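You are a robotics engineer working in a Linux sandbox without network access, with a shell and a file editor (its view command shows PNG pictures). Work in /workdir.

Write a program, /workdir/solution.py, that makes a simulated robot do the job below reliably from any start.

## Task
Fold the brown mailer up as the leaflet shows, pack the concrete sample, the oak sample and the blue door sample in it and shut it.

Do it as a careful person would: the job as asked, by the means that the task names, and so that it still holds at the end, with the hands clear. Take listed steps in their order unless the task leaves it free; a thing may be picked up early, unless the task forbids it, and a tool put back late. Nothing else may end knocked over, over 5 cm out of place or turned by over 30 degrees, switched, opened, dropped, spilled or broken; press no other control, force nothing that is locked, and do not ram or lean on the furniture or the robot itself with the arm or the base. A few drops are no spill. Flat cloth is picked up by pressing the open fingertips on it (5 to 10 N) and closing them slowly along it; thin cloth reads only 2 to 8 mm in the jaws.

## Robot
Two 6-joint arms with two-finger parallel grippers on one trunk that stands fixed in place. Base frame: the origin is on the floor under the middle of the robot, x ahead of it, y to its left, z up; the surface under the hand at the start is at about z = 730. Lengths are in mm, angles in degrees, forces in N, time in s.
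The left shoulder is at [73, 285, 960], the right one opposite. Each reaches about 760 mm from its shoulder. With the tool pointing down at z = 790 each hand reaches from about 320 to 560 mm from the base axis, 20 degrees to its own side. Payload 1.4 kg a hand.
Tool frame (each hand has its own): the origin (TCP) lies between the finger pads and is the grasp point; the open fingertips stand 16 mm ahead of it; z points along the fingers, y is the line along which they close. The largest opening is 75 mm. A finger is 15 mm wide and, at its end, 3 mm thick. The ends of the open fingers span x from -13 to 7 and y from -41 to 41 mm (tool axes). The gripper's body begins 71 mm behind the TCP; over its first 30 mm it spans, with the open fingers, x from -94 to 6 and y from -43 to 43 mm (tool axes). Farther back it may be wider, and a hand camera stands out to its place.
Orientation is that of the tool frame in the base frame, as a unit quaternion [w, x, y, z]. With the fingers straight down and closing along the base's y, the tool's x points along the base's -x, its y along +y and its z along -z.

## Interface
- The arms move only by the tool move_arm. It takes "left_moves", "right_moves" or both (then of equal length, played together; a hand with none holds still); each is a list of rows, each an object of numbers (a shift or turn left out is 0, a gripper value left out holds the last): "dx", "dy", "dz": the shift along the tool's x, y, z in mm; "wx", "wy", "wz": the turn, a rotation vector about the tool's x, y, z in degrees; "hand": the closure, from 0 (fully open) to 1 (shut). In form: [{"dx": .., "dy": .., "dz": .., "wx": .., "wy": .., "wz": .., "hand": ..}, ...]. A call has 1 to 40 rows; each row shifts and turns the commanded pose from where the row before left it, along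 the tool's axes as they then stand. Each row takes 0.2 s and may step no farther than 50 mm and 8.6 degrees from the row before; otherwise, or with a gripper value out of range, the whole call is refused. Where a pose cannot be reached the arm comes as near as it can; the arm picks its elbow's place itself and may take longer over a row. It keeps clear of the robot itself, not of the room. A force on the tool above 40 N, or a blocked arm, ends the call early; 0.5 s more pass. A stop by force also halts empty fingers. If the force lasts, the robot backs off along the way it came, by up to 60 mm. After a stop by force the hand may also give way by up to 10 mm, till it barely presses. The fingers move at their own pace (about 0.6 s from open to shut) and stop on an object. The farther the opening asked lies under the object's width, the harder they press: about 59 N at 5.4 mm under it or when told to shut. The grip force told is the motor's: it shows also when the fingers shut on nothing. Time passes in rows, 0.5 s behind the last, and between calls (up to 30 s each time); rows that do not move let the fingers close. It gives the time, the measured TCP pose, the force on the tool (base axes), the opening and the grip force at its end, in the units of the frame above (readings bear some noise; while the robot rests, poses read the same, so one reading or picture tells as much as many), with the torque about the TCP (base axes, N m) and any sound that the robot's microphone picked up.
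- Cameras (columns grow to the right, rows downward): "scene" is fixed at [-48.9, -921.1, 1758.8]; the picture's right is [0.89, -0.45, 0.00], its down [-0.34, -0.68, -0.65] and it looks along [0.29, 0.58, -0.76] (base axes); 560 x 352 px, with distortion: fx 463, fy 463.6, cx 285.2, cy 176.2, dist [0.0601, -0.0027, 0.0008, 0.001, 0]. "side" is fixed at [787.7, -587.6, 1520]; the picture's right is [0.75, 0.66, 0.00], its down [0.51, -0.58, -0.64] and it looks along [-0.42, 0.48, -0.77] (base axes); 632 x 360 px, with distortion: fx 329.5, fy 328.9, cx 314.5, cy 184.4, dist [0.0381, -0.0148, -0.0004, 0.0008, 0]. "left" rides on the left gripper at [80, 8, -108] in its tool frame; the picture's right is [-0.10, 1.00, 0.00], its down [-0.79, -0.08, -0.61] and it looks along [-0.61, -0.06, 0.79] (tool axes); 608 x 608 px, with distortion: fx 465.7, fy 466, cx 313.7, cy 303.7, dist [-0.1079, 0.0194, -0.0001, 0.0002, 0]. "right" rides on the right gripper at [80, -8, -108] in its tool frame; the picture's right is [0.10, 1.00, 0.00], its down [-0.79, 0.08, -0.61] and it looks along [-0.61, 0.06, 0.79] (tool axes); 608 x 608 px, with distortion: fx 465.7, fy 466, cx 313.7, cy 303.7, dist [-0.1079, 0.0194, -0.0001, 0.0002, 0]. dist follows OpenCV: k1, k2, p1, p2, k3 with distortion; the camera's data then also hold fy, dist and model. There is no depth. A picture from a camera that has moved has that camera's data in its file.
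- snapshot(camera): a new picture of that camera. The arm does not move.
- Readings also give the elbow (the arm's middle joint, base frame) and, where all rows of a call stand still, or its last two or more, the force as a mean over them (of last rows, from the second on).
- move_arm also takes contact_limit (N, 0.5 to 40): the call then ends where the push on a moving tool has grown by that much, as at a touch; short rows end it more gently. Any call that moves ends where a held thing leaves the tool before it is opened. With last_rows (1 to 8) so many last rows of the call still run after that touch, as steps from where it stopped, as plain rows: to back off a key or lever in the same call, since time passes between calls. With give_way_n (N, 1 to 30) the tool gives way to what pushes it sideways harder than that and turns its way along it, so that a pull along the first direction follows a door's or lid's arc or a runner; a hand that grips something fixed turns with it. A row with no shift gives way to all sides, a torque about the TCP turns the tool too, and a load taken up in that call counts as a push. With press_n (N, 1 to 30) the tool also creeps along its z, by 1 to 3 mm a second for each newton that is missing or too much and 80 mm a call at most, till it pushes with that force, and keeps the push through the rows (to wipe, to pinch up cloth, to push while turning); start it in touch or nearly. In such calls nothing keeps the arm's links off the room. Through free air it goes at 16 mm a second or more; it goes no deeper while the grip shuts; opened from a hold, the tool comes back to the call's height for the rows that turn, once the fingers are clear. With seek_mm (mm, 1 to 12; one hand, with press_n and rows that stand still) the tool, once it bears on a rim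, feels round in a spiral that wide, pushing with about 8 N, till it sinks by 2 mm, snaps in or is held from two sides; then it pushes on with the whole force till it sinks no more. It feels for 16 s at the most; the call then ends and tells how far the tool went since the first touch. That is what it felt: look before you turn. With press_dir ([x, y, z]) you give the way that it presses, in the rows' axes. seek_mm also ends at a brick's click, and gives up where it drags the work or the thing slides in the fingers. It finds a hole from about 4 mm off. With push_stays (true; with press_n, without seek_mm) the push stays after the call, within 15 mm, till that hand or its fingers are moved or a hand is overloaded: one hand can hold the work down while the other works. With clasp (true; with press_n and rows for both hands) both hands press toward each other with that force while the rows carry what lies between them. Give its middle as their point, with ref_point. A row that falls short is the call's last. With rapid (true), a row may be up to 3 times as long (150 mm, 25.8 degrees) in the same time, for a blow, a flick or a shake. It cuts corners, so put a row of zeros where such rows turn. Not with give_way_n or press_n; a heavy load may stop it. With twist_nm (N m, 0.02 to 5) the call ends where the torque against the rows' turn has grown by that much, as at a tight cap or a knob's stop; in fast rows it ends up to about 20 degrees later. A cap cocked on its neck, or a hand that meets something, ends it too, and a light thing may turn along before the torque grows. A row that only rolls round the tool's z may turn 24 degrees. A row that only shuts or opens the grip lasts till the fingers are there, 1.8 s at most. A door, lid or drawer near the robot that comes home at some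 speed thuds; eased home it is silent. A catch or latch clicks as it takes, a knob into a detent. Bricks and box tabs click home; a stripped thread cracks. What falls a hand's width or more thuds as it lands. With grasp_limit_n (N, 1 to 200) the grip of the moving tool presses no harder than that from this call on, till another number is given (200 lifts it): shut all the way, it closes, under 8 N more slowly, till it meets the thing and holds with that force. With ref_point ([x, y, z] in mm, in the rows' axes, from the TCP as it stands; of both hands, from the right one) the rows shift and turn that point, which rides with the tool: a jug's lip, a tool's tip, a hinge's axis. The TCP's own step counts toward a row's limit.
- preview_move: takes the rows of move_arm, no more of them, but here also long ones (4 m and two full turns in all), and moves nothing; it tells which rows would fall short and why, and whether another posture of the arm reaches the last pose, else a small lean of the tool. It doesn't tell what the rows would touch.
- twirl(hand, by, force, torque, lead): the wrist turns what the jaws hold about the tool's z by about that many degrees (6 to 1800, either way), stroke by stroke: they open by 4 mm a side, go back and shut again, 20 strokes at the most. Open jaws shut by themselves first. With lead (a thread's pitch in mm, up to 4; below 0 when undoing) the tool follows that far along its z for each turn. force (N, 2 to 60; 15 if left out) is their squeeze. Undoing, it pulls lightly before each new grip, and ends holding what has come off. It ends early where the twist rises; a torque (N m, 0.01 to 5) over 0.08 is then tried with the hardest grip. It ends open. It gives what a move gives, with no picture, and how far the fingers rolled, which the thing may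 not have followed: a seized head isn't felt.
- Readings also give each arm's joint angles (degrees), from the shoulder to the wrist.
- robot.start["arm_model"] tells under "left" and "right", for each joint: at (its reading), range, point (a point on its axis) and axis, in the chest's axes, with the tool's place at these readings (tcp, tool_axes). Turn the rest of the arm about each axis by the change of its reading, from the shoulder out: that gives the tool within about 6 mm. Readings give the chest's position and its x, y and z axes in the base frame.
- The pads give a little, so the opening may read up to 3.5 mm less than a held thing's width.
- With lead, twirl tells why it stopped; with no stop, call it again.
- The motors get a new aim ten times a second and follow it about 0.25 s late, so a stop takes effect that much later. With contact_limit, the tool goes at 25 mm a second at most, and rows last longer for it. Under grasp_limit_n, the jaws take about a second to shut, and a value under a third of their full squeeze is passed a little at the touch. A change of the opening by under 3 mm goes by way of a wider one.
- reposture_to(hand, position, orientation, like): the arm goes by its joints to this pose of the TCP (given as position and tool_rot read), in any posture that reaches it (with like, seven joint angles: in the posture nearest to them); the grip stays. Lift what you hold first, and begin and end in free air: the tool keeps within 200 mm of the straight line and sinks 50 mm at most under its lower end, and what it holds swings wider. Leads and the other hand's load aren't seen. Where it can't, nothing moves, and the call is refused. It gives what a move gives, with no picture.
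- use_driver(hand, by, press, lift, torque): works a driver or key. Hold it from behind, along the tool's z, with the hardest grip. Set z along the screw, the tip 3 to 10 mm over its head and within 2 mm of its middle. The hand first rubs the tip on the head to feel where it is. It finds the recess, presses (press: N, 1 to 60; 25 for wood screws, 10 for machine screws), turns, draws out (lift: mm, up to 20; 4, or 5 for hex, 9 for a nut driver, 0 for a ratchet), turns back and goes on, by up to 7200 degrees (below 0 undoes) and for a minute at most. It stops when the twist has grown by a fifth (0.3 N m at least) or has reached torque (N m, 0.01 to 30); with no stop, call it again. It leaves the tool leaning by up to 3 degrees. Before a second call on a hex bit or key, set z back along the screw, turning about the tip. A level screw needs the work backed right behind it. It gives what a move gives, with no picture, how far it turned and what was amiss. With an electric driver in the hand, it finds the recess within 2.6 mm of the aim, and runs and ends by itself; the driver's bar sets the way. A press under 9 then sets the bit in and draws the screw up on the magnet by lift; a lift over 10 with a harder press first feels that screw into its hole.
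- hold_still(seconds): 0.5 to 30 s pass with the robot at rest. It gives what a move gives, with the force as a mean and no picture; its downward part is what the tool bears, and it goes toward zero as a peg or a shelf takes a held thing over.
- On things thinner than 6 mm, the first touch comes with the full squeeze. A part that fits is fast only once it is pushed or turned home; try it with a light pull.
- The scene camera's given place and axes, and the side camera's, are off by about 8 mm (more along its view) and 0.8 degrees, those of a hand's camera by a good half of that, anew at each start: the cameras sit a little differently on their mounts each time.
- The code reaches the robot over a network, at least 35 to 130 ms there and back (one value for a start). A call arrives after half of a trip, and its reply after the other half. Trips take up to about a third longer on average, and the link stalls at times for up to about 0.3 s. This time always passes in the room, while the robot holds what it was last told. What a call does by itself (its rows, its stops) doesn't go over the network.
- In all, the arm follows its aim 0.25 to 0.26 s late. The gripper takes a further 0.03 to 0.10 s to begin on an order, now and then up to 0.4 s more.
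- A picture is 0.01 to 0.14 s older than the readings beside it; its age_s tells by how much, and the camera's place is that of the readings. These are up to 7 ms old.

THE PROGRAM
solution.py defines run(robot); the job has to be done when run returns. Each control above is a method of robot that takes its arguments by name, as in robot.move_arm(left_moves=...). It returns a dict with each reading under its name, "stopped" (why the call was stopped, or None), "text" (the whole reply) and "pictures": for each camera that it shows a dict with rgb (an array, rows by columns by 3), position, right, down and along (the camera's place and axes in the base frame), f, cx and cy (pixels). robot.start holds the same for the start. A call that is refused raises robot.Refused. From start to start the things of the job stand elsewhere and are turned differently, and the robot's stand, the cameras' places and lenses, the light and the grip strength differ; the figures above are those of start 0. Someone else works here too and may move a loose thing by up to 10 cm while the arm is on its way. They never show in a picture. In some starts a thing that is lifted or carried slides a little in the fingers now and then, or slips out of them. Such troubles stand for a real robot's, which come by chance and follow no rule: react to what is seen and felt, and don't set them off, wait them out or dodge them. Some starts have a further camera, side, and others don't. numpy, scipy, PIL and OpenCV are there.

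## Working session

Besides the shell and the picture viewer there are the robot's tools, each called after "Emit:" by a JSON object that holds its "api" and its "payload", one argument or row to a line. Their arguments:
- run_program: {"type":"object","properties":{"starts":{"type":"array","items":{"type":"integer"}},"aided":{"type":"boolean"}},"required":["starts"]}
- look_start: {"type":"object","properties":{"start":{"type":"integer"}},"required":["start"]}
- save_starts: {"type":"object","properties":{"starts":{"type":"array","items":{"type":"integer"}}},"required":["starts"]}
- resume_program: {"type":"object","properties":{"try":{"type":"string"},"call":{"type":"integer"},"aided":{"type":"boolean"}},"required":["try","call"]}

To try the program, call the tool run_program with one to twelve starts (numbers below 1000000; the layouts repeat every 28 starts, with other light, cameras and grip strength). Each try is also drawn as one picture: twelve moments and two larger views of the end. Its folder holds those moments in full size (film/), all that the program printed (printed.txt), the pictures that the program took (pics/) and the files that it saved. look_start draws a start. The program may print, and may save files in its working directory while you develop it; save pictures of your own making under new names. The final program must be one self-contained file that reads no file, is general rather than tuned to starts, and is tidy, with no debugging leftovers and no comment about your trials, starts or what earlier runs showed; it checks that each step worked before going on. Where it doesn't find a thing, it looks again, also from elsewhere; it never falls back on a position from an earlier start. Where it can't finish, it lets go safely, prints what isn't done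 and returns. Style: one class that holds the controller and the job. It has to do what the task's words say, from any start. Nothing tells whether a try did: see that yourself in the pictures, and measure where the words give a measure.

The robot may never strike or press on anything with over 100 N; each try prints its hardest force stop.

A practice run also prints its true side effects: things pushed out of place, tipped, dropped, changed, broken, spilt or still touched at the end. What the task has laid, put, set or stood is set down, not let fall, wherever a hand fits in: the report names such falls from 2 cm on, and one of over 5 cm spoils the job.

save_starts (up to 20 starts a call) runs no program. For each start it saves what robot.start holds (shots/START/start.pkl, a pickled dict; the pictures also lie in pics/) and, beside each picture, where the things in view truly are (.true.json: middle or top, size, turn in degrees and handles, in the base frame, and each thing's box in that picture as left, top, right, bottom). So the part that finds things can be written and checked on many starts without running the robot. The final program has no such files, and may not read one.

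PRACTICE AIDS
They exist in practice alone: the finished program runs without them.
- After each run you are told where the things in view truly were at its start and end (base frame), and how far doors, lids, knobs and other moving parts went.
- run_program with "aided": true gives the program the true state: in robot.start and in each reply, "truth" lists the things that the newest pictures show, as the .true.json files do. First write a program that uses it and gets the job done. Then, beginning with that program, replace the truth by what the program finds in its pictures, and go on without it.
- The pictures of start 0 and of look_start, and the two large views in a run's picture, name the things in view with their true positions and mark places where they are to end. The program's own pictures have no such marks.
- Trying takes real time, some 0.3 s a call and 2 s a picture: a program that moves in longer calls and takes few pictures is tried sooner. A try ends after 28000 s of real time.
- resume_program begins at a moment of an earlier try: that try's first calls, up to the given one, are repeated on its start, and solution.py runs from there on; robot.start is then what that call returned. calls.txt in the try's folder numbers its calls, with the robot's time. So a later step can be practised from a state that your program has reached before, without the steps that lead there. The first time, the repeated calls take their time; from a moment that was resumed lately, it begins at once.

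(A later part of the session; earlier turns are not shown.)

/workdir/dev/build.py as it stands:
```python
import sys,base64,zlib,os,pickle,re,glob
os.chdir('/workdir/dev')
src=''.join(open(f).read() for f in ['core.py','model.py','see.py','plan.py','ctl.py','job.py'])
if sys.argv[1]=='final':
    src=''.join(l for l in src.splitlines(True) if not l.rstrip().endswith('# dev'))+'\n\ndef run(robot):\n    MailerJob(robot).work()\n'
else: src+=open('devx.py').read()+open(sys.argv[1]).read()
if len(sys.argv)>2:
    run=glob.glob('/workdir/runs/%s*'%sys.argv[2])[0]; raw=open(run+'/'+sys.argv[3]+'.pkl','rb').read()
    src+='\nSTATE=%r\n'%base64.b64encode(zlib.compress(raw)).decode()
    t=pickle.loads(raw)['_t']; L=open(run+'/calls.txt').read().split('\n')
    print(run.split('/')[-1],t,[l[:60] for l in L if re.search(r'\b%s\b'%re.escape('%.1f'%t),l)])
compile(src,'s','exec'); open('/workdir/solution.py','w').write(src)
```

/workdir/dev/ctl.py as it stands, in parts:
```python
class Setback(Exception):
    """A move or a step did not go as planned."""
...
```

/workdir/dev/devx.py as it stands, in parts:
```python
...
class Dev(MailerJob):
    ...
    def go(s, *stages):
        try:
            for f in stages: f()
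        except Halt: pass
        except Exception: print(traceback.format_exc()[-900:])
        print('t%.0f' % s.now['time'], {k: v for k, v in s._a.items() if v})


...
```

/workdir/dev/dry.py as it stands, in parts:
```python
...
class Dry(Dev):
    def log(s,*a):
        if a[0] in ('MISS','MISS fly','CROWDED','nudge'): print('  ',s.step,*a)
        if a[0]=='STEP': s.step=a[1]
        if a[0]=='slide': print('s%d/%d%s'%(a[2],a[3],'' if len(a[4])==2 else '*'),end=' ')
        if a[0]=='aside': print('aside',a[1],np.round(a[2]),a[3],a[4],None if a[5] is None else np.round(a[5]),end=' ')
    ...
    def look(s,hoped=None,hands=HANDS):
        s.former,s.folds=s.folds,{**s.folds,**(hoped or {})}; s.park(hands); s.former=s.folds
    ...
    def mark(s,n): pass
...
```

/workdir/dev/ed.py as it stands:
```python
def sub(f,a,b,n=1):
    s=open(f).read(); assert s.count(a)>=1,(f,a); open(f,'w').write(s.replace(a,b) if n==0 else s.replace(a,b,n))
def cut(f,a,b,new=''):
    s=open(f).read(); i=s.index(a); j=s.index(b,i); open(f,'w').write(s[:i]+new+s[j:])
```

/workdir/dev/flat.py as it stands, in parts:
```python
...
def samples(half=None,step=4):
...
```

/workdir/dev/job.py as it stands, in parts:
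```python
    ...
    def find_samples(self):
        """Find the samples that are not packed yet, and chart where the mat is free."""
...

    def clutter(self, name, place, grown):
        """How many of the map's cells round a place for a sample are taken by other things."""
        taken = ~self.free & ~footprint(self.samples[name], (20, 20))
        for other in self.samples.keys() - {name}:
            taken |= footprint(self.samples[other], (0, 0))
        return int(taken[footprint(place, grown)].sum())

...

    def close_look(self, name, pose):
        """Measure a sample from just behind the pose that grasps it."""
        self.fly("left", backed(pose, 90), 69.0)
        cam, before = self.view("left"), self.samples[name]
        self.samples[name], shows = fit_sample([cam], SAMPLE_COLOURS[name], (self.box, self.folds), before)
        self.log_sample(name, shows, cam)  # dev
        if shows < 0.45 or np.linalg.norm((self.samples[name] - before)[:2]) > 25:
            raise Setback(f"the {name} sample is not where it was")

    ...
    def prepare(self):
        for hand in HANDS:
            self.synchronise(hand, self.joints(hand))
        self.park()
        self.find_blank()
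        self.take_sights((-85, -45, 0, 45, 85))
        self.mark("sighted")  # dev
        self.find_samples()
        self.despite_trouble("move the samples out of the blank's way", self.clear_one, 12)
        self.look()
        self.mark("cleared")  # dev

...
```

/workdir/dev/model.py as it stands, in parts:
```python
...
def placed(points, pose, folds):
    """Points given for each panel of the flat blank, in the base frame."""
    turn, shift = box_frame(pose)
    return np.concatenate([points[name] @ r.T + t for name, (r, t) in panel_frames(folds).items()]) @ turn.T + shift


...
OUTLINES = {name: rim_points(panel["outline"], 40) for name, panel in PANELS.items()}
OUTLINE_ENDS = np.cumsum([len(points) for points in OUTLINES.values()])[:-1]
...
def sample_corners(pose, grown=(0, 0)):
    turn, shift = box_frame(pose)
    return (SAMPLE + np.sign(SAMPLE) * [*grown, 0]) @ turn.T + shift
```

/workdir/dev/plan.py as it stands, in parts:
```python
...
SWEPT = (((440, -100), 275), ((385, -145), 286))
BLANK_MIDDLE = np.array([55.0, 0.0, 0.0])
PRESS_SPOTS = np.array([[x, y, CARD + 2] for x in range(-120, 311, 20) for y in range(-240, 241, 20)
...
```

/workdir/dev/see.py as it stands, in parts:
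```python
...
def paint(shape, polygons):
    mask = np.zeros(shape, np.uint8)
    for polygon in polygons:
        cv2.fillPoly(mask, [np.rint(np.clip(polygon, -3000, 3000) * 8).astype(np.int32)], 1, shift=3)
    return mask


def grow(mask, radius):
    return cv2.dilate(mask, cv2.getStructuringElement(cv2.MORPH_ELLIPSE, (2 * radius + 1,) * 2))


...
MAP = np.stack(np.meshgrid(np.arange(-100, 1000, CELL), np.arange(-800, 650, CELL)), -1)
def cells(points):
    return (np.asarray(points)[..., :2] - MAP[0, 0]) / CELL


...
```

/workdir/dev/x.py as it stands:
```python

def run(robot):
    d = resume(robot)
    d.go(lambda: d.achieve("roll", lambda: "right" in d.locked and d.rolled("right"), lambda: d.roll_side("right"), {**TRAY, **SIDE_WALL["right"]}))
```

View /tmp/free.png

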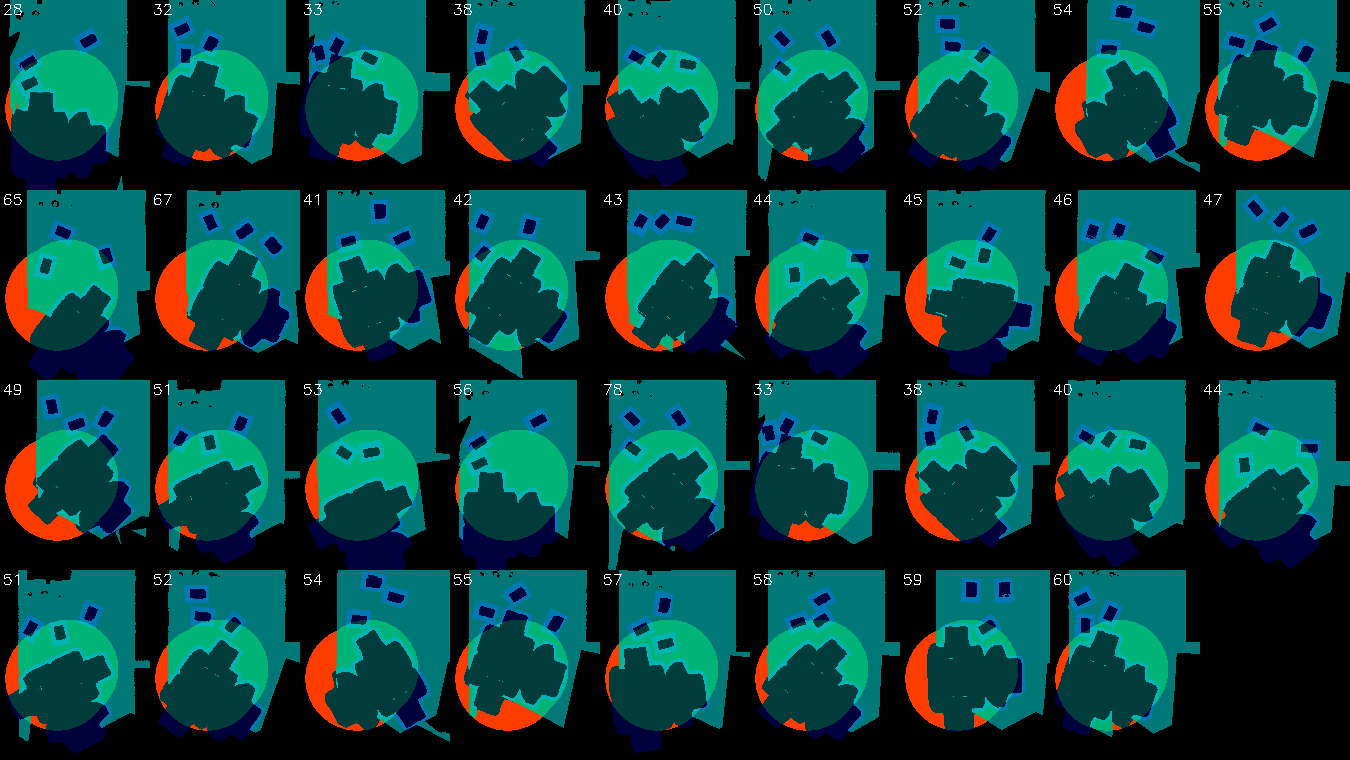

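```bash
cd /workdir/dev && cat > c.py <<'EOF'
from ed import *
sub('plan.py','''BLANK_MIDDLE =''','''WORKPLACE = (np.linalg.norm(MAP - SWEPT[0][0], axis=2) < SWEPT[0][1] - 25) & (MAP > (330, -150)).all(2)
BLANK_MIDDLE =''')
sub('job.py','''    def clutter(self, name, place, grown):''','''    def survey(self):
        """Find the samples, and make sure that only they and the blank lie where it is to be folded."""
        for _ in range(3):
            self.find_samples()
            outlines = np.split(cells(placed(OUTLINES, self.box, self.folds)), OUTLINE_ENDS)
            known = grow(paint(MAP.shape[:2], [*outlines, *(cells(sample_corners(p)[:4]) for p in self.samples.values())]), 4)
            self.log("survey", (WORKPLACE & ~self.free & (known == 0)).sum())  # dev
            if (WORKPLACE & ~self.free & (known == 0)).sum() < 30:
                return
            self.look()
        raise Setback("other things stand where both hands could fold the mailer")

    def clutter(self, name, place, grown):''')
sub('job.py','''        self.mark("sighted")  # dev
        self.find_samples()
''','''        self.mark("sighted")  # dev
        self.survey()
''')
open('x.py','w').write('''

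def run(robot):
    d = Dev(robot); d.go(d.work)
''')
sub('dry.py','''    def close_look''','''    def survey(s): s.find_samples()
    def close_look''')
EOF
python c.py; python build.py x.py; python dry.py 13 | tail -3; grep -n "def lock" -A18 job.py
```

```text
start 13
aside oak [341. 138. 195.] 38 (180, 14, 0) [ 360.  210. -197.] aside concrete [605. 153.  24.] 25 (0, 28, 0) [552. 190. -13.] s12/12 s28/56 s30/30 The mailer is folded, packed and shut.
767 s sim 13 s cpu
283:    def lock(self, side, clicks):
284-        """Squeeze a rolled wall, then draw it down with an easy grip, till its tabs are heard to click in.
285-
286-        The back wall may be in their way, so a hand that holds it by its ear eases it back for the third attempt."""
287-        for height, ease_back in ((26, 0), (23, 0), (23, 1), (20, 0), (23, 0)):
288-            if ease_back and not self.locked:
289-                tip, tool, _ = self.tip_pose(OTHER[side])
290-                self.stroke(OTHER[side], [(tip + [4, 0, 2], rot(EY, 4) @ tool, 0.7 * self.push[OTHER[side]])])
291-            self.stroke(side, [self.astride(side, height)], step=6)
292-            self.stroke(side, [self.astride(side, height)], SHUT, grasp_limit_n=200)
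293-            self.stroke(side, [self.astride(side, height - 6, 3)] * 4, SHUT, grasp_limit_n=5)
294-            self.stroke(side, [self.astride(side, height - 6)] * 4, 11.0)
295-            if self.clicks > clicks:
296-                self.locked.add(side)
297-                break
298-        self.brace(side)
299-
300-    def rolled(self, side):
301-        return self.folds[side + " outer"] > 78 and self.folds[side + " top"] + self.folds[side + " inner"] > 150
```

Emit:
{"api": "run_program", "payload": {
  "starts": [44,51,62,63,64,93,95,69,71,73,75,77],
  "aided": true
}}

```text
start 44: the program ran to its end; ended at 1164 s after 619 calls; force stops 0; side effects: none; picture: runs/073_start44/film.png
truly, at the start (base frame, mm): brown mailer middle [417.0, -233.0, 731.0], turned -141.0 degrees; concrete sample middle [399.0, 152.0, 738.0], turned -116.0 degrees; brown mailer inside top [419.0, -236.0, 733.0], turned -141.0 degrees; oak sample middle [641.0, 55.0, 738.0], turned -94.0 degrees; blue door sample middle [319.0, -27.0, 738.0], turned -175.0 degrees; brown mailer right front ear middle [257.0, -237.0, 731.0], turned to -0.0 degrees (shut 90.0, open 0.0); brown mailer right outer wall middle [307.0, -320.0, 731.0], turned to 0.0 degrees (shut 90.0, open 0.0); brown mailer front wall middle [355.0, -157.0, 731.0], turned to 0.0 degrees (shut 90.0, open 0.0); brown mailer right wall top middle [276.0, -345.0, 731.0], turned to 0.0 degrees (shut 90.0, open 0.0); brown mailer right inner wall middle [246.0, -370.0, 731.0], turned to 0.0 degrees (shut 90.0, open 0.0); brown mailer right back ear middle [377.0, -388.0, 731.0], turned to 0.0 degrees (shut 90.0, open 0.0); brown mailer back wall middle [478.0, -309.0, 731.0], turned to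 -0.0 degrees (shut 90.0, open 0.0); brown mailer left front ear middle [456.0, -78.0, 731.0], turned to -0.0 degrees (shut 90.0, open 0.0); brown mailer left outer wall middle [526.0, -145.0, 731.0], turned to 0.0 degrees (shut 90.0, open 0.0); soap nozzle middle [411.0, 311.0, 742.0], turned 80.0 degrees; spout bush middle [250.0, 325.0, 747.0], turned -90.0 degrees
truly, at the end (base frame, mm): brown mailer middle [394.0, -44.0, 731.0], turned -90.0 degrees; concrete sample middle [392.0, -102.0, 741.0], turned -86.0 degrees; brown mailer inside top [398.0, -44.0, 733.0], turned -90.0 degrees; oak sample middle [392.0, 18.0, 741.0], turned -94.0 degrees; blue door sample middle [388.0, -43.0, 741.0], turned -91.0 degrees; brown mailer left wall top middle [394.0, 57.0, 805.0], turned to 82.3 degrees (shut 90.0, open 0.0); brown mailer left front ear middle [358.0, 56.0, 768.0], turned to 89.5 degrees (shut 90.0, open 0.0); brown mailer left lid wing middle [395.0, 49.0, 775.0], turned to 89.6 degrees (shut 90.0, open 0.0); brown mailer right wall top middle [394.0, -144.0, 805.0], turned to 83.2 degrees (shut 90.0, open 0.0); brown mailer left outer wall middle [394.0, 60.0, 768.0], turned to 89.7 degrees (shut 90.0, open 0.0); brown mailer left inner wall middle [394.0, 53.0, 769.0], turned to 97.1 degrees (shut 90.0, open 0.0); brown mailer lid middle [394.0, -44.0, 802.0], turned to 91.2 degrees (shut 90.0, open 0.0); brown mailer left back ear middle [427.0, 57.0, 766.0], turned to 89.6 degrees (shut 90.0, open 0.0); brown mailer right front ear middle [358.0, -144.0, 768.0], turned to 89.5 degrees (shut 90.0, open 0.0); brown mailer front wall middle [330.0, -44.0, 768.0], turned to 86.2 degrees (shut 90.0, open 0.0); brown mailer tuck flap middle [335.0, -44.0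, 767.0], turned to 88.4 degrees (shut 90.0, open 0.0)
truly, parts that move: brown mailer right front ear turns from 90 (shut) to 0 (open) degrees: -0 at the start, -24.3 to 151.4 on the way, 89.5 at the end; brown mailer right outer wall turns from 90 (shut) to 0 (open) degrees: 0 at the start, -0.1 to 90.3 on the way, 89.6 at the end; brown mailer front wall turns from 90 (shut) to 0 (open) degrees: 0 at the start, -0.1 to 145.4 on the way, 86.2 at the end; brown mailer right wall top turns from 90 (shut) to 0 (open) degrees: 0 at the start, -0.1 to 98.2 on the way, 83.2 at the end; brown mailer right inner wall turns from 90 (shut) to 0 (open) degrees: 0 at the start, 0 to 112 on the way, 96.2 at the end; brown mailer right back ear turns from 90 (shut) to 0 (open) degrees: 0 at the start, -1.3 to 152.8 on the way, 89.6 at the end; brown mailer back wall turns from 90 (shut) to 0 (open) degrees: -0 at the start, -0 to 91.1 on the way, 91 at the end; brown mailer left front ear turns from 90 (shut) to 0 (open) degrees: -0 at the start, -24.3 to 150.8 on the way, 89.5 at the end
The mailer is folded, packed and shut.
t1163 {'Lfe': 90, 'front': 86, 'Ro': 90, 'Rt': 83, 'Ri': 96, 'Rfe': 90, 'Rbe': 90, 'back': 91, 'Lo': 90, 'Lt': 82, 'Li': 97, 'Lbe': 90, 'Rw': 92, 'lid': 91, 'Lw': 90, 'tuck': 88}

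start 51: the program ran to its end; ended at 1197 s after 672 calls; force stops 0; side effects: none; picture: runs/073_start51/film.png
truly, at the start (base frame, mm): brown mailer middle [404.0, -186.0, 731.0], turned -155.0 degrees; concrete sample middle [251.0, 102.0, 738.0], turned -29.0 degrees; brown mailer inside top [406.0, -190.0, 733.0], turned -155.0 degrees; oak sample middle [550.0, 175.0, 738.0], turned -23.0 degrees; blue door sample middle [396.0, 81.0, 738.0], turned -168.0 degrees; swivel spout middle [459.0, 337.0, 842.0], turned 50.0 degrees; soap pump middle [340.0, 375.0, 778.0], turned -90.0 degrees; soap pump flange middle [270.0, 375.0, 760.0], turned -90.0 degrees; brown mailer front wall middle [363.0, -97.0, 731.0], turned to 0.0 degrees (shut 90.0, open 0.0); brown mailer right front ear middle [248.0, -153.0, 731.0], turned to -0.0 degrees (shut 90.0, open 0.0); brown mailer right outer wall middle [278.0, -245.0, 731.0], turned to -0.0 degrees (shut 90.0, open 0.0); spout trim ring middle [320.0, 275.0, 736.0], turned -90.0 degrees; spout bush middle [250.0, 275.0, 747.0], turned -90.0 degrees; brown mailer right wall top middle [242.0, -262.0, 731.0], turned to 0.0 degrees (shut 90.0, open 0.0); soap nozzle middle [411.0, 261.0, 742.0], turned 80.0 degrees; brown mailer right inner wall middle [206.0, -279.0, 731.0], turned to 0.0 degrees (shut 90.0, open 0.0)
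truly, at the end (base frame, mm): brown mailer middle [391.0, -44.0, 731.0], turned -90.0 degrees; concrete sample middle [389.0, -99.0, 741.0], turned 95.0 degrees; brown mailer inside top [395.0, -44.0, 733.0], turned -90.0 degrees; oak sample middle [389.0, 13.0, 741.0], turned -94.0 degrees; blue door sample middle [389.0, -45.0, 741.0], turned -90.0 degrees; brown mailer left wall top middle [391.0, 56.0, 805.0], turned to 81.8 degrees (shut 90.0, open 0.0); brown mailer left front ear middle [355.0, 56.0, 769.0], turned to 89.5 degrees (shut 90.0, open 0.0); brown mailer right wall top middle [391.0, -144.0, 805.0], turned to 82.7 degrees (shut 90.0, open 0.0); brown mailer left lid wing middle [392.0, 48.0, 775.0], turned to 89.2 degrees (shut 90.0, open 0.0); brown mailer left outer wall middle [391.0, 59.0, 768.0], turned to 89.7 degrees (shut 90.0, open 0.0); brown mailer left inner wall middle [391.0, 52.0, 770.0], turned to 97.6 degrees (shut 90.0, open 0.0); swivel spout middle [462.0, 344.0, 842.0], turned 57.0 degrees; spout bush middle [250.0, 275.0, 747.0], turned -90.0 degrees; brown mailer right front ear middle [355.0, -144.0, 769.0], turned to 89.5 degrees (shut 90.0, open 0.0); brown mailer lid middle [391.0, -44.0, 802.0], turned to 91.2 degrees (shut 90.0, open 0.0); brown mailer left back ear middle [424.0, 56.0, 766.0], turned to 89.6 degrees (shut 90.0, open 0.0)
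truly, parts that move: brown mailer front wall turns from 90 (shut) to 0 (open) degrees: 0 at the start, -0.1 to 145.2 on the way, 86 at the end; brown mailer right front ear turns from 90 (shut) to 0 (open) degrees: -0 at the start, -23.8 to 152.2 on the way, 89.5 at the end; brown mailer right outer wall turns from 90 (shut) to 0 (open) degrees: -0 at the start, -0.1 to 90.3 on the way, 89.7 at the end; brown mailer right wall top turns from 90 (shut) to 0 (open) degrees: 0 at the start, -0.1 to 98.4 on the way, 82.7 at the end; brown mailer right inner wall turns from 90 (shut) to 0 (open) degrees: 0 at the start, -0.1 to 111 on the way, 96.7 at the end; brown mailer right back ear turns from 90 (shut) to 0 (open) degrees: 0 at the start, -1.2 to 153 on the way, 89.6 at the end; brown mailer right lid wing turns from 90 (shut) to 0 (open) degrees: 0 at the start, 0 to 171.1 on the way, 90.8 at the end; brown mailer back wall turns from 90 (shut) to 0 (open) degrees: -0 at the start, -0 to 91.1 on the way, 91 at the end
While I tried to pack the samples: the sample rests on something
The mailer is folded, packed and shut.
t1197 {'Rbe': 90, 'Rt': 83, 'Ro': 90, 'Ri': 97, 'Rw': 91, 'Rfe': 90, 'back': 91, 'front': 86, 'Lfe': 90, 'Lo': 90, 'Lt': 82, 'Li': 98, 'Lbe': 90, 'lid': 91, 'tuck': 88, 'Lw': 89}

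start 62: the program ran to its end; ended at 1085 s after 594 calls; force stops 0; side effects: none; picture: runs/073_start62/film.png
truly, at the start (base frame, mm): brown mailer middle [425.0, -40.0, 731.0], turned -154.0 degrees; concrete sample middle [386.0, 170.0, 738.0], turned -98.0 degrees; brown mailer inside top [426.0, -44.0, 733.0], turned -154.0 degrees; oak sample middle [492.0, 190.0, 738.0], turned -113.0 degrees; blue door sample middle [433.0, 324.0, 738.0], turned -47.0 degrees; brown mailer right front ear middle [267.0, -9.0, 731.0], turned to -0.0 degrees (shut 90.0, open 0.0); brown mailer right outer wall middle [299.0, -102.0, 731.0], turned to -0.0 degrees (shut 90.0, open 0.0); brown mailer right wall top middle [263.0, -119.0, 731.0], turned to 0.0 degrees (shut 90.0, open 0.0); brown mailer right inner wall middle [228.0, -136.0, 731.0], turned to 0.0 degrees (shut 90.0, open 0.0); brown mailer front wall middle [382.0, 48.0, 731.0], turned to 0.0 degrees (shut 90.0, open 0.0); brown mailer right back ear middle [352.0, -183.0, 731.0], turned to 0.0 degrees (shut 90.0, open 0.0); spout bush middle [250.0, 425.0, 747.0], turned -90.0 degrees; soap nozzle middle [411.0, 411.0, 742.0], turned 80.0 degrees; spout trim ring middle [320.0, 425.0, 736.0], turned -90.0 degrees; swivel spout middle [459.0, 487.0, 842.0], turned 50.0 degrees; brown mailer back wall middle [468.0, -128.0, 731.0], turned to -0.0 degrees (shut 90.0, open 0.0)
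truly, at the end (base frame, mm): brown mailer middle [392.0, -37.0, 731.0], turned -91.0 degrees; concrete sample middle [390.0, -96.0, 741.0], turned -87.0 degrees; brown mailer inside top [396.0, -37.0, 733.0], turned -91.0 degrees; oak sample middle [393.0, 24.0, 741.0], turned -96.0 degrees; blue door sample middle [386.0, -37.0, 741.0], turned -92.0 degrees; brown mailer left wall top middle [393.0, 64.0, 805.0], turned to 82.8 degrees (shut 90.0, open 0.0); brown mailer left front ear middle [357.0, 64.0, 768.0], turned to 89.5 degrees (shut 90.0, open 0.0); brown mailer left lid wing middle [394.0, 55.0, 775.0], turned to 91.3 degrees (shut 90.0, open 0.0); brown mailer left outer wall middle [393.0, 67.0, 768.0], turned to 89.7 degrees (shut 90.0, open 0.0); brown mailer left inner wall middle [393.0, 60.0, 769.0], turned to 96.6 degrees (shut 90.0, open 0.0); brown mailer right wall top middle [390.0, -137.0, 805.0], turned to 83.4 degrees (shut 90.0, open 0.0); brown mailer lid middle [392.0, -37.0, 802.0], turned to 91.2 degrees (shut 90.0, open 0.0); brown mailer left back ear middle [426.0, 63.0, 766.0], turned to 89.6 degrees (shut 90.0, open 0.0); brown mailer front wall middle [328.0, -36.0, 768.0], turned to 86.4 degrees (shut 90.0, open 0.0); brown mailer tuck flap middle [333.0, -36.0, 767.0], turned to 88.4 degrees (shut 90.0, open 0.0); brown mailer right front ear middle [354.0, -136.0, 768.0], turned to 89.5 degrees (shut 90.0, open 0.0)
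truly, parts that move: brown mailer right front ear turns from 90 (shut) to 0 (open) degrees: -0 at the start, -22.6 to 150 on the way, 89.5 at the end; brown mailer right outer wall turns from 90 (shut) to 0 (open) degrees: -0 at the start, -0.1 to 90.3 on the way, 89.6 at the end; brown mailer right wall top turns from 90 (shut) to 0 (open) degrees: 0 at the start, -0.1 to 98.1 on the way, 83.4 at the end; brown mailer right inner wall turns from 90 (shut) to 0 (open) degrees: 0 at the start, 0 to 111.4 on the way, 96 at the end; brown mailer front wall turns from 90 (shut) to 0 (open) degrees: 0 at the start, 0 to 144.8 on the way, 86.4 at the end; brown mailer right back ear turns from 90 (shut) to 0 (open) degrees: 0 at the start, -1.2 to 154.4 on the way, 89.6 at the end; brown mailer back wall turns from 90 (shut) to 0 (open) degrees: -0 at the start, -0 to 91.1 on the way, 91 at the end; brown mailer left front ear turns from 90 (shut) to 0 (open) degrees: -0 at the start, -22.6 to 149.1 on the way, 89.5 at the end
The mailer is folded, packed and shut.
t1084 {'Rfe': 90, 'Ro': 90, 'Rt': 83, 'Ri': 96, 'front': 86, 'Rbe': 90, 'back': 91, 'Lfe': 90, 'Rw': 90, 'Lo': 90, 'lid': 91, 'Lt': 83, 'Lbe': 90, 'Li': 97, 'tuck': 88, 'Lw': 91}

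start 63: the program ran to its end; ended at 1152 s after 605 calls; force stops 0; side effects: none; picture: runs/073_start63/film.png
truly, at the start (base frame, mm): brown mailer middle [437.0, -193.0, 731.0], turned -83.0 degrees; concrete sample middle [428.0, 236.0, 738.0], turned 26.0 degrees; brown mailer inside top [441.0, -193.0, 733.0], turned -83.0 degrees; oak sample middle [634.0, 52.0, 738.0], turned 16.0 degrees; blue door sample middle [624.0, 214.0, 738.0], turned -116.0 degrees; brown mailer left front ear middle [326.0, -79.0, 731.0], turned to -0.0 degrees (shut 90.0, open 0.0); brown mailer front wall middle [340.0, -205.0, 731.0], turned to 0.0 degrees (shut 90.0, open 0.0); brown mailer left outer wall middle [420.0, -54.0, 731.0], turned to 0.0 degrees (shut 90.0, open 0.0); brown mailer left wall top middle [415.0, -15.0, 731.0], turned to 0.0 degrees (shut 90.0, open 0.0); brown mailer left inner wall middle [410.0, 24.0, 731.0], turned to 0.0 degrees (shut 90.0, open 0.0); brown mailer left back ear middle [517.0, -55.0, 731.0], turned to 0.0 degrees (shut 90.0, open 0.0); brown mailer right front ear middle [357.0, -332.0, 731.0], turned to -0.0 degrees (shut 90.0, open 0.0); brown mailer back wall middle [535.0, -181.0, 731.0], turned to -0.0 degrees (shut 90.0, open 0.0); spout bush middle [400.0, 375.0, 747.0], turned -90.0 degrees; brown mailer right outer wall middle [454.0, -332.0, 731.0], turned to -0.0 degrees (shut 90.0, open 0.0); brown mailer right wall top middle [459.0, -372.0, 731.0], turned to 0.0 degrees (shut 90.0, open 0.0)
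truly, at the end (base frame, mm): brown mailer middle [390.0, -47.0, 731.0], turned -91.0 degrees; concrete sample middle [390.0, -109.0, 741.0], turned 91.0 degrees; brown mailer inside top [394.0, -47.0, 733.0], turned -91.0 degrees; oak sample middle [387.0, 11.0, 741.0], turned 86.0 degrees; blue door sample middle [389.0, -49.0, 741.0], turned -90.0 degrees; brown mailer left wall top middle [391.0, 53.0, 805.0], turned to 82.5 degrees (shut 90.0, open 0.0); brown mailer right wall top middle [388.0, -148.0, 805.0], turned to 83.3 degrees (shut 90.0, open 0.0); brown mailer left front ear middle [355.0, 53.0, 768.0], turned to 89.5 degrees (shut 90.0, open 0.0); brown mailer left lid wing middle [393.0, 45.0, 775.0], turned to 89.8 degrees (shut 90.0, open 0.0); brown mailer left outer wall middle [392.0, 56.0, 768.0], turned to 89.7 degrees (shut 90.0, open 0.0); brown mailer left inner wall middle [391.0, 49.0, 769.0], turned to 96.9 degrees (shut 90.0, open 0.0); brown mailer right front ear middle [351.0, -147.0, 768.0], turned to 89.5 degrees (shut 90.0, open 0.0); brown mailer lid middle [390.0, -47.0, 802.0], turned to 91.2 degrees (shut 90.0, open 0.0); brown mailer right outer wall middle [388.0, -151.0, 768.0], turned to 89.7 degrees (shut 90.0, open 0.0); brown mailer right lid wing middle [389.0, -139.0, 775.0], turned to 91.7 degrees (shut 90.0, open 0.0); brown mailer right inner wall middle [388.0, -144.0, 769.0], turned to 96.1 degrees (shut 90.0, open 0.0)
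truly, parts that move: brown mailer left front ear turns from 90 (shut) to 0 (open) degrees: -0 at the start, -24.8 to 149.2 on the way, 89.5 at the end; brown mailer front wall turns from 90 (shut) to 0 (open) degrees: 0 at the start, 0 to 145.6 on the way, 86.2 at the end; brown mailer left outer wall turns from 90 (shut) to 0 (open) degrees: 0 at the start, -0.3 to 90.4 on the way, 89.7 at the end; brown mailer left wall top turns from 90 (shut) to 0 (open) degrees: 0 at the start, -0.8 to 98.6 on the way, 82.5 at the end; brown mailer left inner wall turns from 90 (shut) to 0 (open) degrees: 0 at the start, 0 to 111.1 on the way, 96.9 at the end; brown mailer left back ear turns from 90 (shut) to 0 (open) degrees: 0 at the start, -4 to 155.7 on the way, 89.6 at the end; brown mailer right front ear turns from 90 (shut) to 0 (open) degrees: -0 at the start, -24.8 to 154.5 on the way, 89.5 at the end; brown mailer back wall turns from 90 (shut) to 0 (open) degrees: -0 at the start, -0.1 to 91.1 on the way, 91 at the end
The mailer is folded, packed and shut.
t1152 {'Lfe': 90, 'front': 86, 'Lo': 90, 'Lt': 82, 'Li': 97, 'Lbe': 90, 'Rfe': 90, 'back': 91, 'Ro': 90, 'Rt': 83, 'Rbe': 90, 'Ri': 96, 'Lw': 90, 'lid': 91, 'Rw': 92, 'tuck': 88}

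start 64: the program ran to its end; ended at 1099 s after 605 calls; force stops 0; side effects: none; picture: runs/073_start64/film.png
truly, at the start (base frame, mm): brown mailer middle [473.0, -187.0, 731.0], turned -122.0 degrees; concrete sample middle [351.0, 5.0, 738.0], turned 77.0 degrees; brown mailer inside top [476.0, -189.0, 733.0], turned -122.0 degrees; oak sample middle [605.0, 169.0, 738.0], turned -105.0 degrees; blue door sample middle [443.0, 97.0, 738.0], turned 97.0 degrees; brown mailer right front ear middle [324.0, -245.0, 731.0], turned to -0.0 degrees (shut 90.0, open 0.0); brown mailer front wall middle [390.0, -136.0, 731.0], turned to 0.0 degrees (shut 90.0, open 0.0); brown mailer left front ear middle [457.0, -27.0, 731.0], turned to -0.0 degrees (shut 90.0, open 0.0); spout bush middle [350.0, 325.0, 747.0], turned -90.0 degrees; brown mailer right outer wall middle [400.0, -306.0, 731.0], turned to -0.0 degrees (shut 90.0, open 0.0); brown mailer right wall top middle [379.0, -340.0, 731.0], turned to 0.0 degrees (shut 90.0, open 0.0); spout trim ring middle [420.0, 325.0, 736.0], turned -90.0 degrees; brown mailer right inner wall middle [358.0, -373.0, 731.0], turned to 0.0 degrees (shut 90.0, open 0.0); soap nozzle middle [511.0, 311.0, 742.0], turned 80.0 degrees; brown mailer left outer wall middle [546.0, -67.0, 731.0], turned to 0.0 degrees (shut 90.0, open 0.0); brown mailer left wall top middle [567.0, -33.0, 731.0], turned to 0.0 degrees (shut 90.0, open 0.0)
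truly, at the end (base frame, mm): brown mailer middle [382.0, -41.0, 731.0], turned -90.0 degrees; concrete sample middle [377.0, -103.0, 741.0], turned 92.0 degrees; brown mailer inside top [386.0, -41.0, 733.0], turned -90.0 degrees; oak sample middle [377.0, 20.0, 741.0], turned -94.0 degrees; blue door sample middle [379.0, -42.0, 741.0], turned 91.0 degrees; brown mailer left wall top middle [381.0, 59.0, 805.0], turned to 81.7 degrees (shut 90.0, open 0.0); brown mailer left front ear middle [345.0, 59.0, 768.0], turned to 89.5 degrees (shut 90.0, open 0.0); brown mailer left lid wing middle [382.0, 51.0, 775.0], turned to 89.6 degrees (shut 90.0, open 0.0); brown mailer right wall top middle [382.0, -141.0, 805.0], turned to 83.3 degrees (shut 90.0, open 0.0); brown mailer left outer wall middle [381.0, 62.0, 768.0], turned to 89.7 degrees (shut 90.0, open 0.0); brown mailer left inner wall middle [381.0, 55.0, 770.0], turned to 97.7 degrees (shut 90.0, open 0.0); brown mailer lid middle [382.0, -41.0, 802.0], turned to 91.2 degrees (shut 90.0, open 0.0); brown mailer left back ear middle [414.0, 59.0, 766.0], turned to 89.6 degrees (shut 90.0, open 0.0); brown mailer right front ear middle [346.0, -141.0, 768.0], turned to 89.5 degrees (shut 90.0, open 0.0); brown mailer front wall middle [318.0, -41.0, 768.0], turned to 86.3 degrees (shut 90.0, open 0.0); brown mailer tuck flap middle [323.0, -41.0, 767.0], turned to 88.4 degrees (shut 90.0, open 0.0)
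truly, parts that move: brown mailer right front ear turns from 90 (shut) to 0 (open) degrees: -0 at the start, -27.9 to 153.2 on the way, 89.5 at the end; brown mailer front wall turns from 90 (shut) to 0 (open) degrees: 0 at the start, -0.1 to 146.9 on the way, 86.3 at the end; brown mailer left front ear turns from 90 (shut) to 0 (open) degrees: -0 at the start, -27.9 to 151.2 on the way, 89.5 at the end; brown mailer right outer wall turns from 90 (shut) to 0 (open) degrees: -0 at the start, -0.9 to 90.3 on the way, 89.7 at the end; brown mailer right wall top turns from 90 (shut) to 0 (open) degrees: 0 at the start, -0.1 to 98.7 on the way, 83.3 at the end; brown mailer right inner wall turns from 90 (shut) to 0 (open) degrees: 0 at the start, -0.1 to 112.1 on the way, 96.1 at the end; brown mailer left outer wall turns from 90 (shut) to 0 (open) degrees: 0 at the start, -0.1 to 90.4 on the way, 89.7 at the end; brown mailer left wall top turns from 90 (shut) to 0 (open) degrees: 0 at the start, -0.9 to 98.1 on the way, 81.7 at the end
While I tried to move the samples out of the blank's way: the fingers missed the blue sample
The mailer is folded, packed and shut.
t1099 {'Lfe': 90, 'front': 86, 'Rfe': 90, 'Ri': 96, 'Rt': 83, 'Ro': 90, 'Lo': 90, 'Lt': 82, 'Rbe': 90, 'back': 91, 'Li': 98, 'Lbe': 90, 'Lw': 90, 'Rw': 90, 'lid': 91, 'tuck': 88}

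start 93: the program ran to its end; ended at 1038 s after 586 calls; force stops 7, the hardest at 63 N; side effects: none; picture: runs/073_start93/film.png
truly, at the start (base frame, mm): brown mailer middle [453.0, -313.0, 731.0], turned -128.0 degrees; concrete sample middle [411.0, 184.0, 738.0], turned -113.0 degrees; brown mailer inside top [456.0, -316.0, 733.0], turned -128.0 degrees; oak sample middle [325.0, 15.0, 738.0], turned -16.0 degrees; blue door sample middle [622.0, 63.0, 738.0], turned -163.0 degrees; brown mailer front wall middle [376.0, -253.0, 731.0], turned to 0.0 degrees (shut 90.0, open 0.0); brown mailer right front ear middle [298.0, -354.0, 731.0], turned to -0.0 degrees (shut 90.0, open 0.0); brown mailer left front ear middle [456.0, -153.0, 731.0], turned to -0.0 degrees (shut 90.0, open 0.0); brown mailer right outer wall middle [366.0, -423.0, 731.0], turned to 0.0 degrees (shut 90.0, open 0.0); spout bush middle [300.0, 325.0, 747.0], turned -90.0 degrees; brown mailer right wall top middle [342.0, -455.0, 731.0], turned to 0.0 degrees (shut 90.0, open 0.0); brown mailer left outer wall middle [540.0, -203.0, 731.0], turned to 0.0 degrees (shut 90.0, open 0.0); spout trim ring middle [370.0, 325.0, 736.0], turned -90.0 degrees; brown mailer right inner wall middle [317.0, -485.0, 731.0], turned to 0.0 degrees (shut 90.0, open 0.0); brown mailer back wall middle [530.0, -374.0, 731.0], turned to -0.0 degrees (shut 90.0, open 0.0); brown mailer left wall top middle [564.0, -172.0, 731.0], turned to 0.0 degrees (shut 90.0, open 0.0)
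truly, at the end (base frame, mm): brown mailer middle [504.0, -36.0, 792.0], turned -64.0 degrees; concrete sample middle [358.0, 216.0, 738.0], turned -107.0 degrees; brown mailer inside top [506.0, -36.0, 789.0], turned -64.0 degrees; oak sample middle [556.0, 205.0, 738.0], turned 89.0 degrees; blue door sample middle [454.0, 215.0, 738.0], turned -103.0 degrees; brown mailer left inner wall middle [412.0, 162.0, 793.0], turned to 12.0 degrees (shut 90.0, open 0.0); brown mailer left wall top middle [424.0, 124.0, 792.0], turned to -0.3 degrees (shut 90.0, open 0.0); brown mailer left front ear middle [487.0, 70.0, 833.0], turned to 82.4 degrees (shut 90.0, open 0.0); brown mailer left outer wall middle [442.0, 89.0, 793.0], turned to -1.4 degrees (shut 90.0, open 0.0); spout bush middle [300.0, 325.0, 747.0], turned -90.0 degrees; brown mailer front wall middle [528.0, -25.0, 860.0], turned to 87.5 degrees (shut 90.0, open 0.0); spout trim ring middle [370.0, 325.0, 736.0], turned -90.0 degrees; swivel spout middle [509.0, 387.0, 842.0], turned 50.0 degrees; brown mailer left back ear middle [500.0, 72.0, 760.0], turned to 90.6 degrees (shut 90.0, open 0.0); soap nozzle middle [461.0, 311.0, 742.0], turned 80.0 degrees; soap pump flange middle [320.0, 425.0, 760.0], turned -90.0 degrees
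truly, parts that move: brown mailer front wall turns from 90 (shut) to 0 (open) degrees: 0 at the start, 0 to 145.9 on the way, 87.5 at the end; brown mailer right front ear turns from 90 (shut) to 0 (open) degrees: -0 at the start, -25.7 to 152.1 on the way, 88.3 at the end; brown mailer left front ear turns from 90 (shut) to 0 (open) degrees: -0 at the start, -25.7 to 149.1 on the way, 82.4 at the end; brown mailer right outer wall turns from 90 (shut) to 0 (open) degrees: 0 at the start, -0.1 to 90.5 on the way, 19.4 at the end; brown mailer right wall top turns from 90 (shut) to 0 (open) degrees: 0 at the start, -0.6 to 68.9 on the way, 37.4 at the end; brown mailer left outer wall turns from 90 (shut) to 0 (open) degrees: 0 at the start, -1.7 to 1 on the way, -1.4 at the end; brown mailer right inner wall turns from 90 (shut) to 0 (open) degrees: 0 at the start, -0.1 to 121.7 on the way, 68.4 at the end; brown mailer back wall turns from 90 (shut) to 0 (open) degrees: -0 at the start, -0.1 to 92.2 on the way, 81.8 at the end
While I tried to move the mailer: stopped in row 9 (right hand): the force on the tool passed its limit at 40 N (the readings are from after the stop); the commanded pose is now the measured one
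While I tried to move the mailer: stopped in row 3 (right hand): the force on the tool passed its limit at 53 N (the readings are from after the stop); the commanded pose is now the measured one
While I tried to move the mailer: stopped in row 2 (right hand): the force on the tool passed its limit at 50 N (the readings are from after the stop); the commanded pose is now the measured one
While I tried to roll the right side wall: I could not move the mailer
While I tried to move the mailer: stopped in row 3 (right hand): the force on the tool passed its limit at 46 N (the readings are from after the stop); the commanded pose is now the measured one
While I tried to move the mailer: stopped in row 2 (right hand): the force on the tool passed its limit at 45 N (the readings are from after the stop); the commanded pose is now the measured one
While I tried to move the mailer: stopped in row 3 (right hand): the force on the tool passed its limit at 63 N (the readings are from after the stop); the commanded pose is now the measured one
While I tried to lift the right side's edge: I could not move the mailer
While I tried to move the mailer: stopped in row 4 (right hand): the force on the tool passed its limit at 47 N (the readings are from after the stop); the commanded pose is now the measured one
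While I tried to roll the right side wall: I could not move the mailer
Stopped: I could not roll the right side wall. Not done: folding the mailer, packing the samples, shutting the mailer.
t1030 {'Rfe': 88, 'front': 88, 'Lfe': 82, 'Ro': 19, 'Rt': 37, 'Ri': 68, 'Rbe': 88, 'Li': 12, 'Lo': -1, 'Lbe': 91, 'back': 82, 'tuck': 12}

start 95: the program ran to its end; ended at 1198 s after 642 calls; force stops 1, the hardest at 40 N; side effects: none; picture: runs/073_start95/film.png
truly, at the start (base frame, mm): brown mailer middle [477.0, -145.0, 731.0], turned -116.0 degrees; concrete sample middle [398.0, 241.0, 738.0], turned -155.0 degrees; brown mailer inside top [480.0, -147.0, 733.0], turned -116.0 degrees; oak sample middle [566.0, 195.0, 738.0], turned 126.0 degrees; blue door sample middle [710.0, 123.0, 738.0], turned -139.0 degrees; brown mailer front wall middle [389.0, -101.0, 731.0], turned to 0.0 degrees (shut 90.0, open 0.0); brown mailer right front ear middle [334.0, -216.0, 731.0], turned to -0.0 degrees (shut 90.0, open 0.0); soap pump flange middle [370.0, 425.0, 760.0], turned -90.0 degrees; brown mailer left front ear middle [447.0, 12.0, 731.0], turned to -0.0 degrees (shut 90.0, open 0.0); soap pump middle [440.0, 425.0, 778.0], turned -90.0 degrees; brown mailer right outer wall middle [415.0, -270.0, 731.0], turned to 0.0 degrees (shut 90.0, open 0.0); spout bush middle [350.0, 325.0, 747.0], turned -90.0 degrees; brown mailer right wall top middle [397.0, -306.0, 731.0], turned to 0.0 degrees (shut 90.0, open 0.0); brown mailer left outer wall middle [539.0, -20.0, 731.0], turned to 0.0 degrees (shut 90.0, open 0.0); swivel spout middle [559.0, 387.0, 842.0], turned 50.0 degrees; brown mailer right inner wall middle [379.0, -341.0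, 731.0], turned to 0.0 degrees (shut 90.0, open 0.0)
truly, at the end (base frame, mm): brown mailer middle [394.0, -47.0, 731.0], turned -90.0 degrees; concrete sample middle [391.0, -108.0, 741.0], turned -88.0 degrees; brown mailer inside top [398.0, -47.0, 733.0], turned -90.0 degrees; oak sample middle [391.0, 13.0, 741.0], turned 86.0 degrees; blue door sample middle [390.0, -49.0, 741.0], turned -91.0 degrees; brown mailer left wall top middle [394.0, 54.0, 805.0], turned to 80.6 degrees (shut 90.0, open 0.0); brown mailer left front ear middle [358.0, 54.0, 768.0], turned to 89.5 degrees (shut 90.0, open 0.0); brown mailer left lid wing middle [395.0, 44.0, 775.0], turned to 91.8 degrees (shut 90.0, open 0.0); brown mailer right wall top middle [393.0, -147.0, 805.0], turned to 80.3 degrees (shut 90.0, open 0.0); brown mailer left outer wall middle [394.0, 57.0, 768.0], turned to 89.7 degrees (shut 90.0, open 0.0); brown mailer left inner wall middle [394.0, 50.0, 770.0], turned to 98.8 degrees (shut 90.0, open 0.0); brown mailer lid middle [394.0, -47.0, 802.0], turned to 91.2 degrees (shut 90.0, open 0.0); brown mailer left back ear middle [427.0, 53.0, 766.0], turned to 89.6 degrees (shut 90.0, open 0.0); brown mailer right front ear middle [357.0, -147.0, 768.0], turned to 89.5 degrees (shut 90.0, open 0.0); brown mailer front wall middle [330.0, -46.0, 768.0], turned to 86.5 degrees (shut 90.0, open 0.0); brown mailer tuck flap middle [335.0, -46.0, 767.0], turned to 88.4 degrees (shut 90.0, open 0.0)
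truly, parts that move: brown mailer front wall turns from 90 (shut) to 0 (open) degrees: 0 at the start, 0 to 147.1 on the way, 86.5 at the end; brown mailer right front ear turns from 90 (shut) to 0 (open) degrees: -0 at the start, -27.9 to 153 on the way, 89.5 at the end; brown mailer left front ear turns from 90 (shut) to 0 (open) degrees: -0 at the start, -27.9 to 149.8 on the way, 89.5 at the end; brown mailer right outer wall turns from 90 (shut) to 0 (open) degrees: 0 at the start, -0.6 to 90.4 on the way, 89.6 at the end; brown mailer right wall top turns from 90 (shut) to 0 (open) degrees: 0 at the start, -0.2 to 81.1 on the way, 80.3 at the end; brown mailer left outer wall turns from 90 (shut) to 0 (open) degrees: 0 at the start, -0.1 to 90.7 on the way, 89.7 at the end; brown mailer right inner wall turns from 90 (shut) to 0 (open) degrees: 0 at the start, -0.1 to 112.9 on the way, 98.9 at the end; brown mailer back wall turns from 90 (shut) to 0 (open) degrees: -0 at the start, -0.1 to 91.1 on the way, 91 at the end
While I tried to move the mailer: stopped in row 30 (right hand): the force on the tool passed its limit at 40 N (the readings are from after the stop); the commanded pose is now the measured one
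The mailer is folded, packed and shut.
t1197 {'front': 86, 'Rfe': 90, 'Lfe': 90, 'Ro': 90, 'Rt': 80, 'Lo': 90, 'Ri': 99, 'back': 91, 'Lt': 81, 'Rbe': 90, 'Li': 99, 'Lbe': 90, 'Lw': 92, 'Rw': 89, 'lid': 91, 'tuck': 88}

start 69: the program ran to its end; ended at 1185 s after 660 calls; force stops 2, the hardest at 52 N; side effects: none; picture: runs/073_start69/film.png
truly, at the start (base frame, mm): brown mailer middle [429.0, -192.0, 731.0], turned -70.0 degrees; concrete sample middle [605.0, 153.0, 738.0], turned -66.0 degrees; brown mailer inside top [433.0, -190.0, 733.0], turned -70.0 degrees; oak sample middle [341.0, 138.0, 738.0], turned 105.0 degrees; blue door sample middle [496.0, 288.0, 738.0], turned 1.0 degrees; brown mailer left inner wall middle [355.0, 15.0, 731.0], turned to 0.0 degrees (shut 90.0, open 0.0); brown mailer left wall top middle [368.0, -22.0, 731.0], turned to 0.0 degrees (shut 90.0, open 0.0); brown mailer left front ear middle [295.0, -104.0, 731.0], turned to -0.0 degrees (shut 90.0, open 0.0); brown mailer left outer wall middle [382.0, -60.0, 731.0], turned to 0.0 degrees (shut 90.0, open 0.0); brown mailer front wall middle [337.0, -225.0, 731.0], turned to 0.0 degrees (shut 90.0, open 0.0); brown mailer left back ear middle [477.0, -39.0, 731.0], turned to 0.0 degrees (shut 90.0, open 0.0); spout bush middle [300.0, 375.0, 747.0], turned -90.0 degrees; spout trim ring middle [370.0, 375.0, 736.0], turned -90.0 degrees; soap nozzle middle [461.0, 361.0, 742.0], turned 80.0 degrees; brown mailer back wall middle [522.0, -158.0, 731.0], turned to -0.0 degrees (shut 90.0, open 0.0); brown mailer right front ear middle [382.0, -344.0, 731.0], turned to -0.0 degrees (shut 90.0, open 0.0)
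truly, at the end (base frame, mm): brown mailer middle [395.0, -37.0, 731.0], turned -90.0 degrees; concrete sample middle [389.0, -100.0, 741.0], turned -86.0 degrees; brown mailer inside top [399.0, -37.0, 733.0], turned -90.0 degrees; oak sample middle [392.0, 22.0, 741.0], turned 87.0 degrees; blue door sample middle [390.0, -39.0, 741.0], turned 90.0 degrees; brown mailer left wall top middle [395.0, 63.0, 805.0], turned to 84.9 degrees (shut 90.0, open 0.0); brown mailer left front ear middle [359.0, 63.0, 768.0], turned to 89.5 degrees (shut 90.0, open 0.0); brown mailer left lid wing middle [396.0, 55.0, 775.0], turned to 89.7 degrees (shut 90.0, open 0.0); brown mailer left outer wall middle [395.0, 67.0, 768.0], turned to 89.6 degrees (shut 90.0, open 0.0); brown mailer left inner wall middle [395.0, 60.0, 769.0], turned to 94.5 degrees (shut 90.0, open 0.0); brown mailer right wall top middle [395.0, -137.0, 805.0], turned to 83.4 degrees (shut 90.0, open 0.0); brown mailer lid middle [395.0, -37.0, 802.0], turned to 91.2 degrees (shut 90.0, open 0.0); brown mailer left back ear middle [428.0, 63.0, 766.0], turned to 89.6 degrees (shut 90.0, open 0.0); brown mailer front wall middle [331.0, -37.0, 768.0], turned to 86.6 degrees (shut 90.0, open 0.0); brown mailer tuck flap middle [336.0, -37.0, 767.0], turned to 88.4 degrees (shut 90.0, open 0.0); brown mailer right front ear middle [359.0, -137.0, 768.0], turned to 89.5 degrees (shut 90.0, open 0.0)
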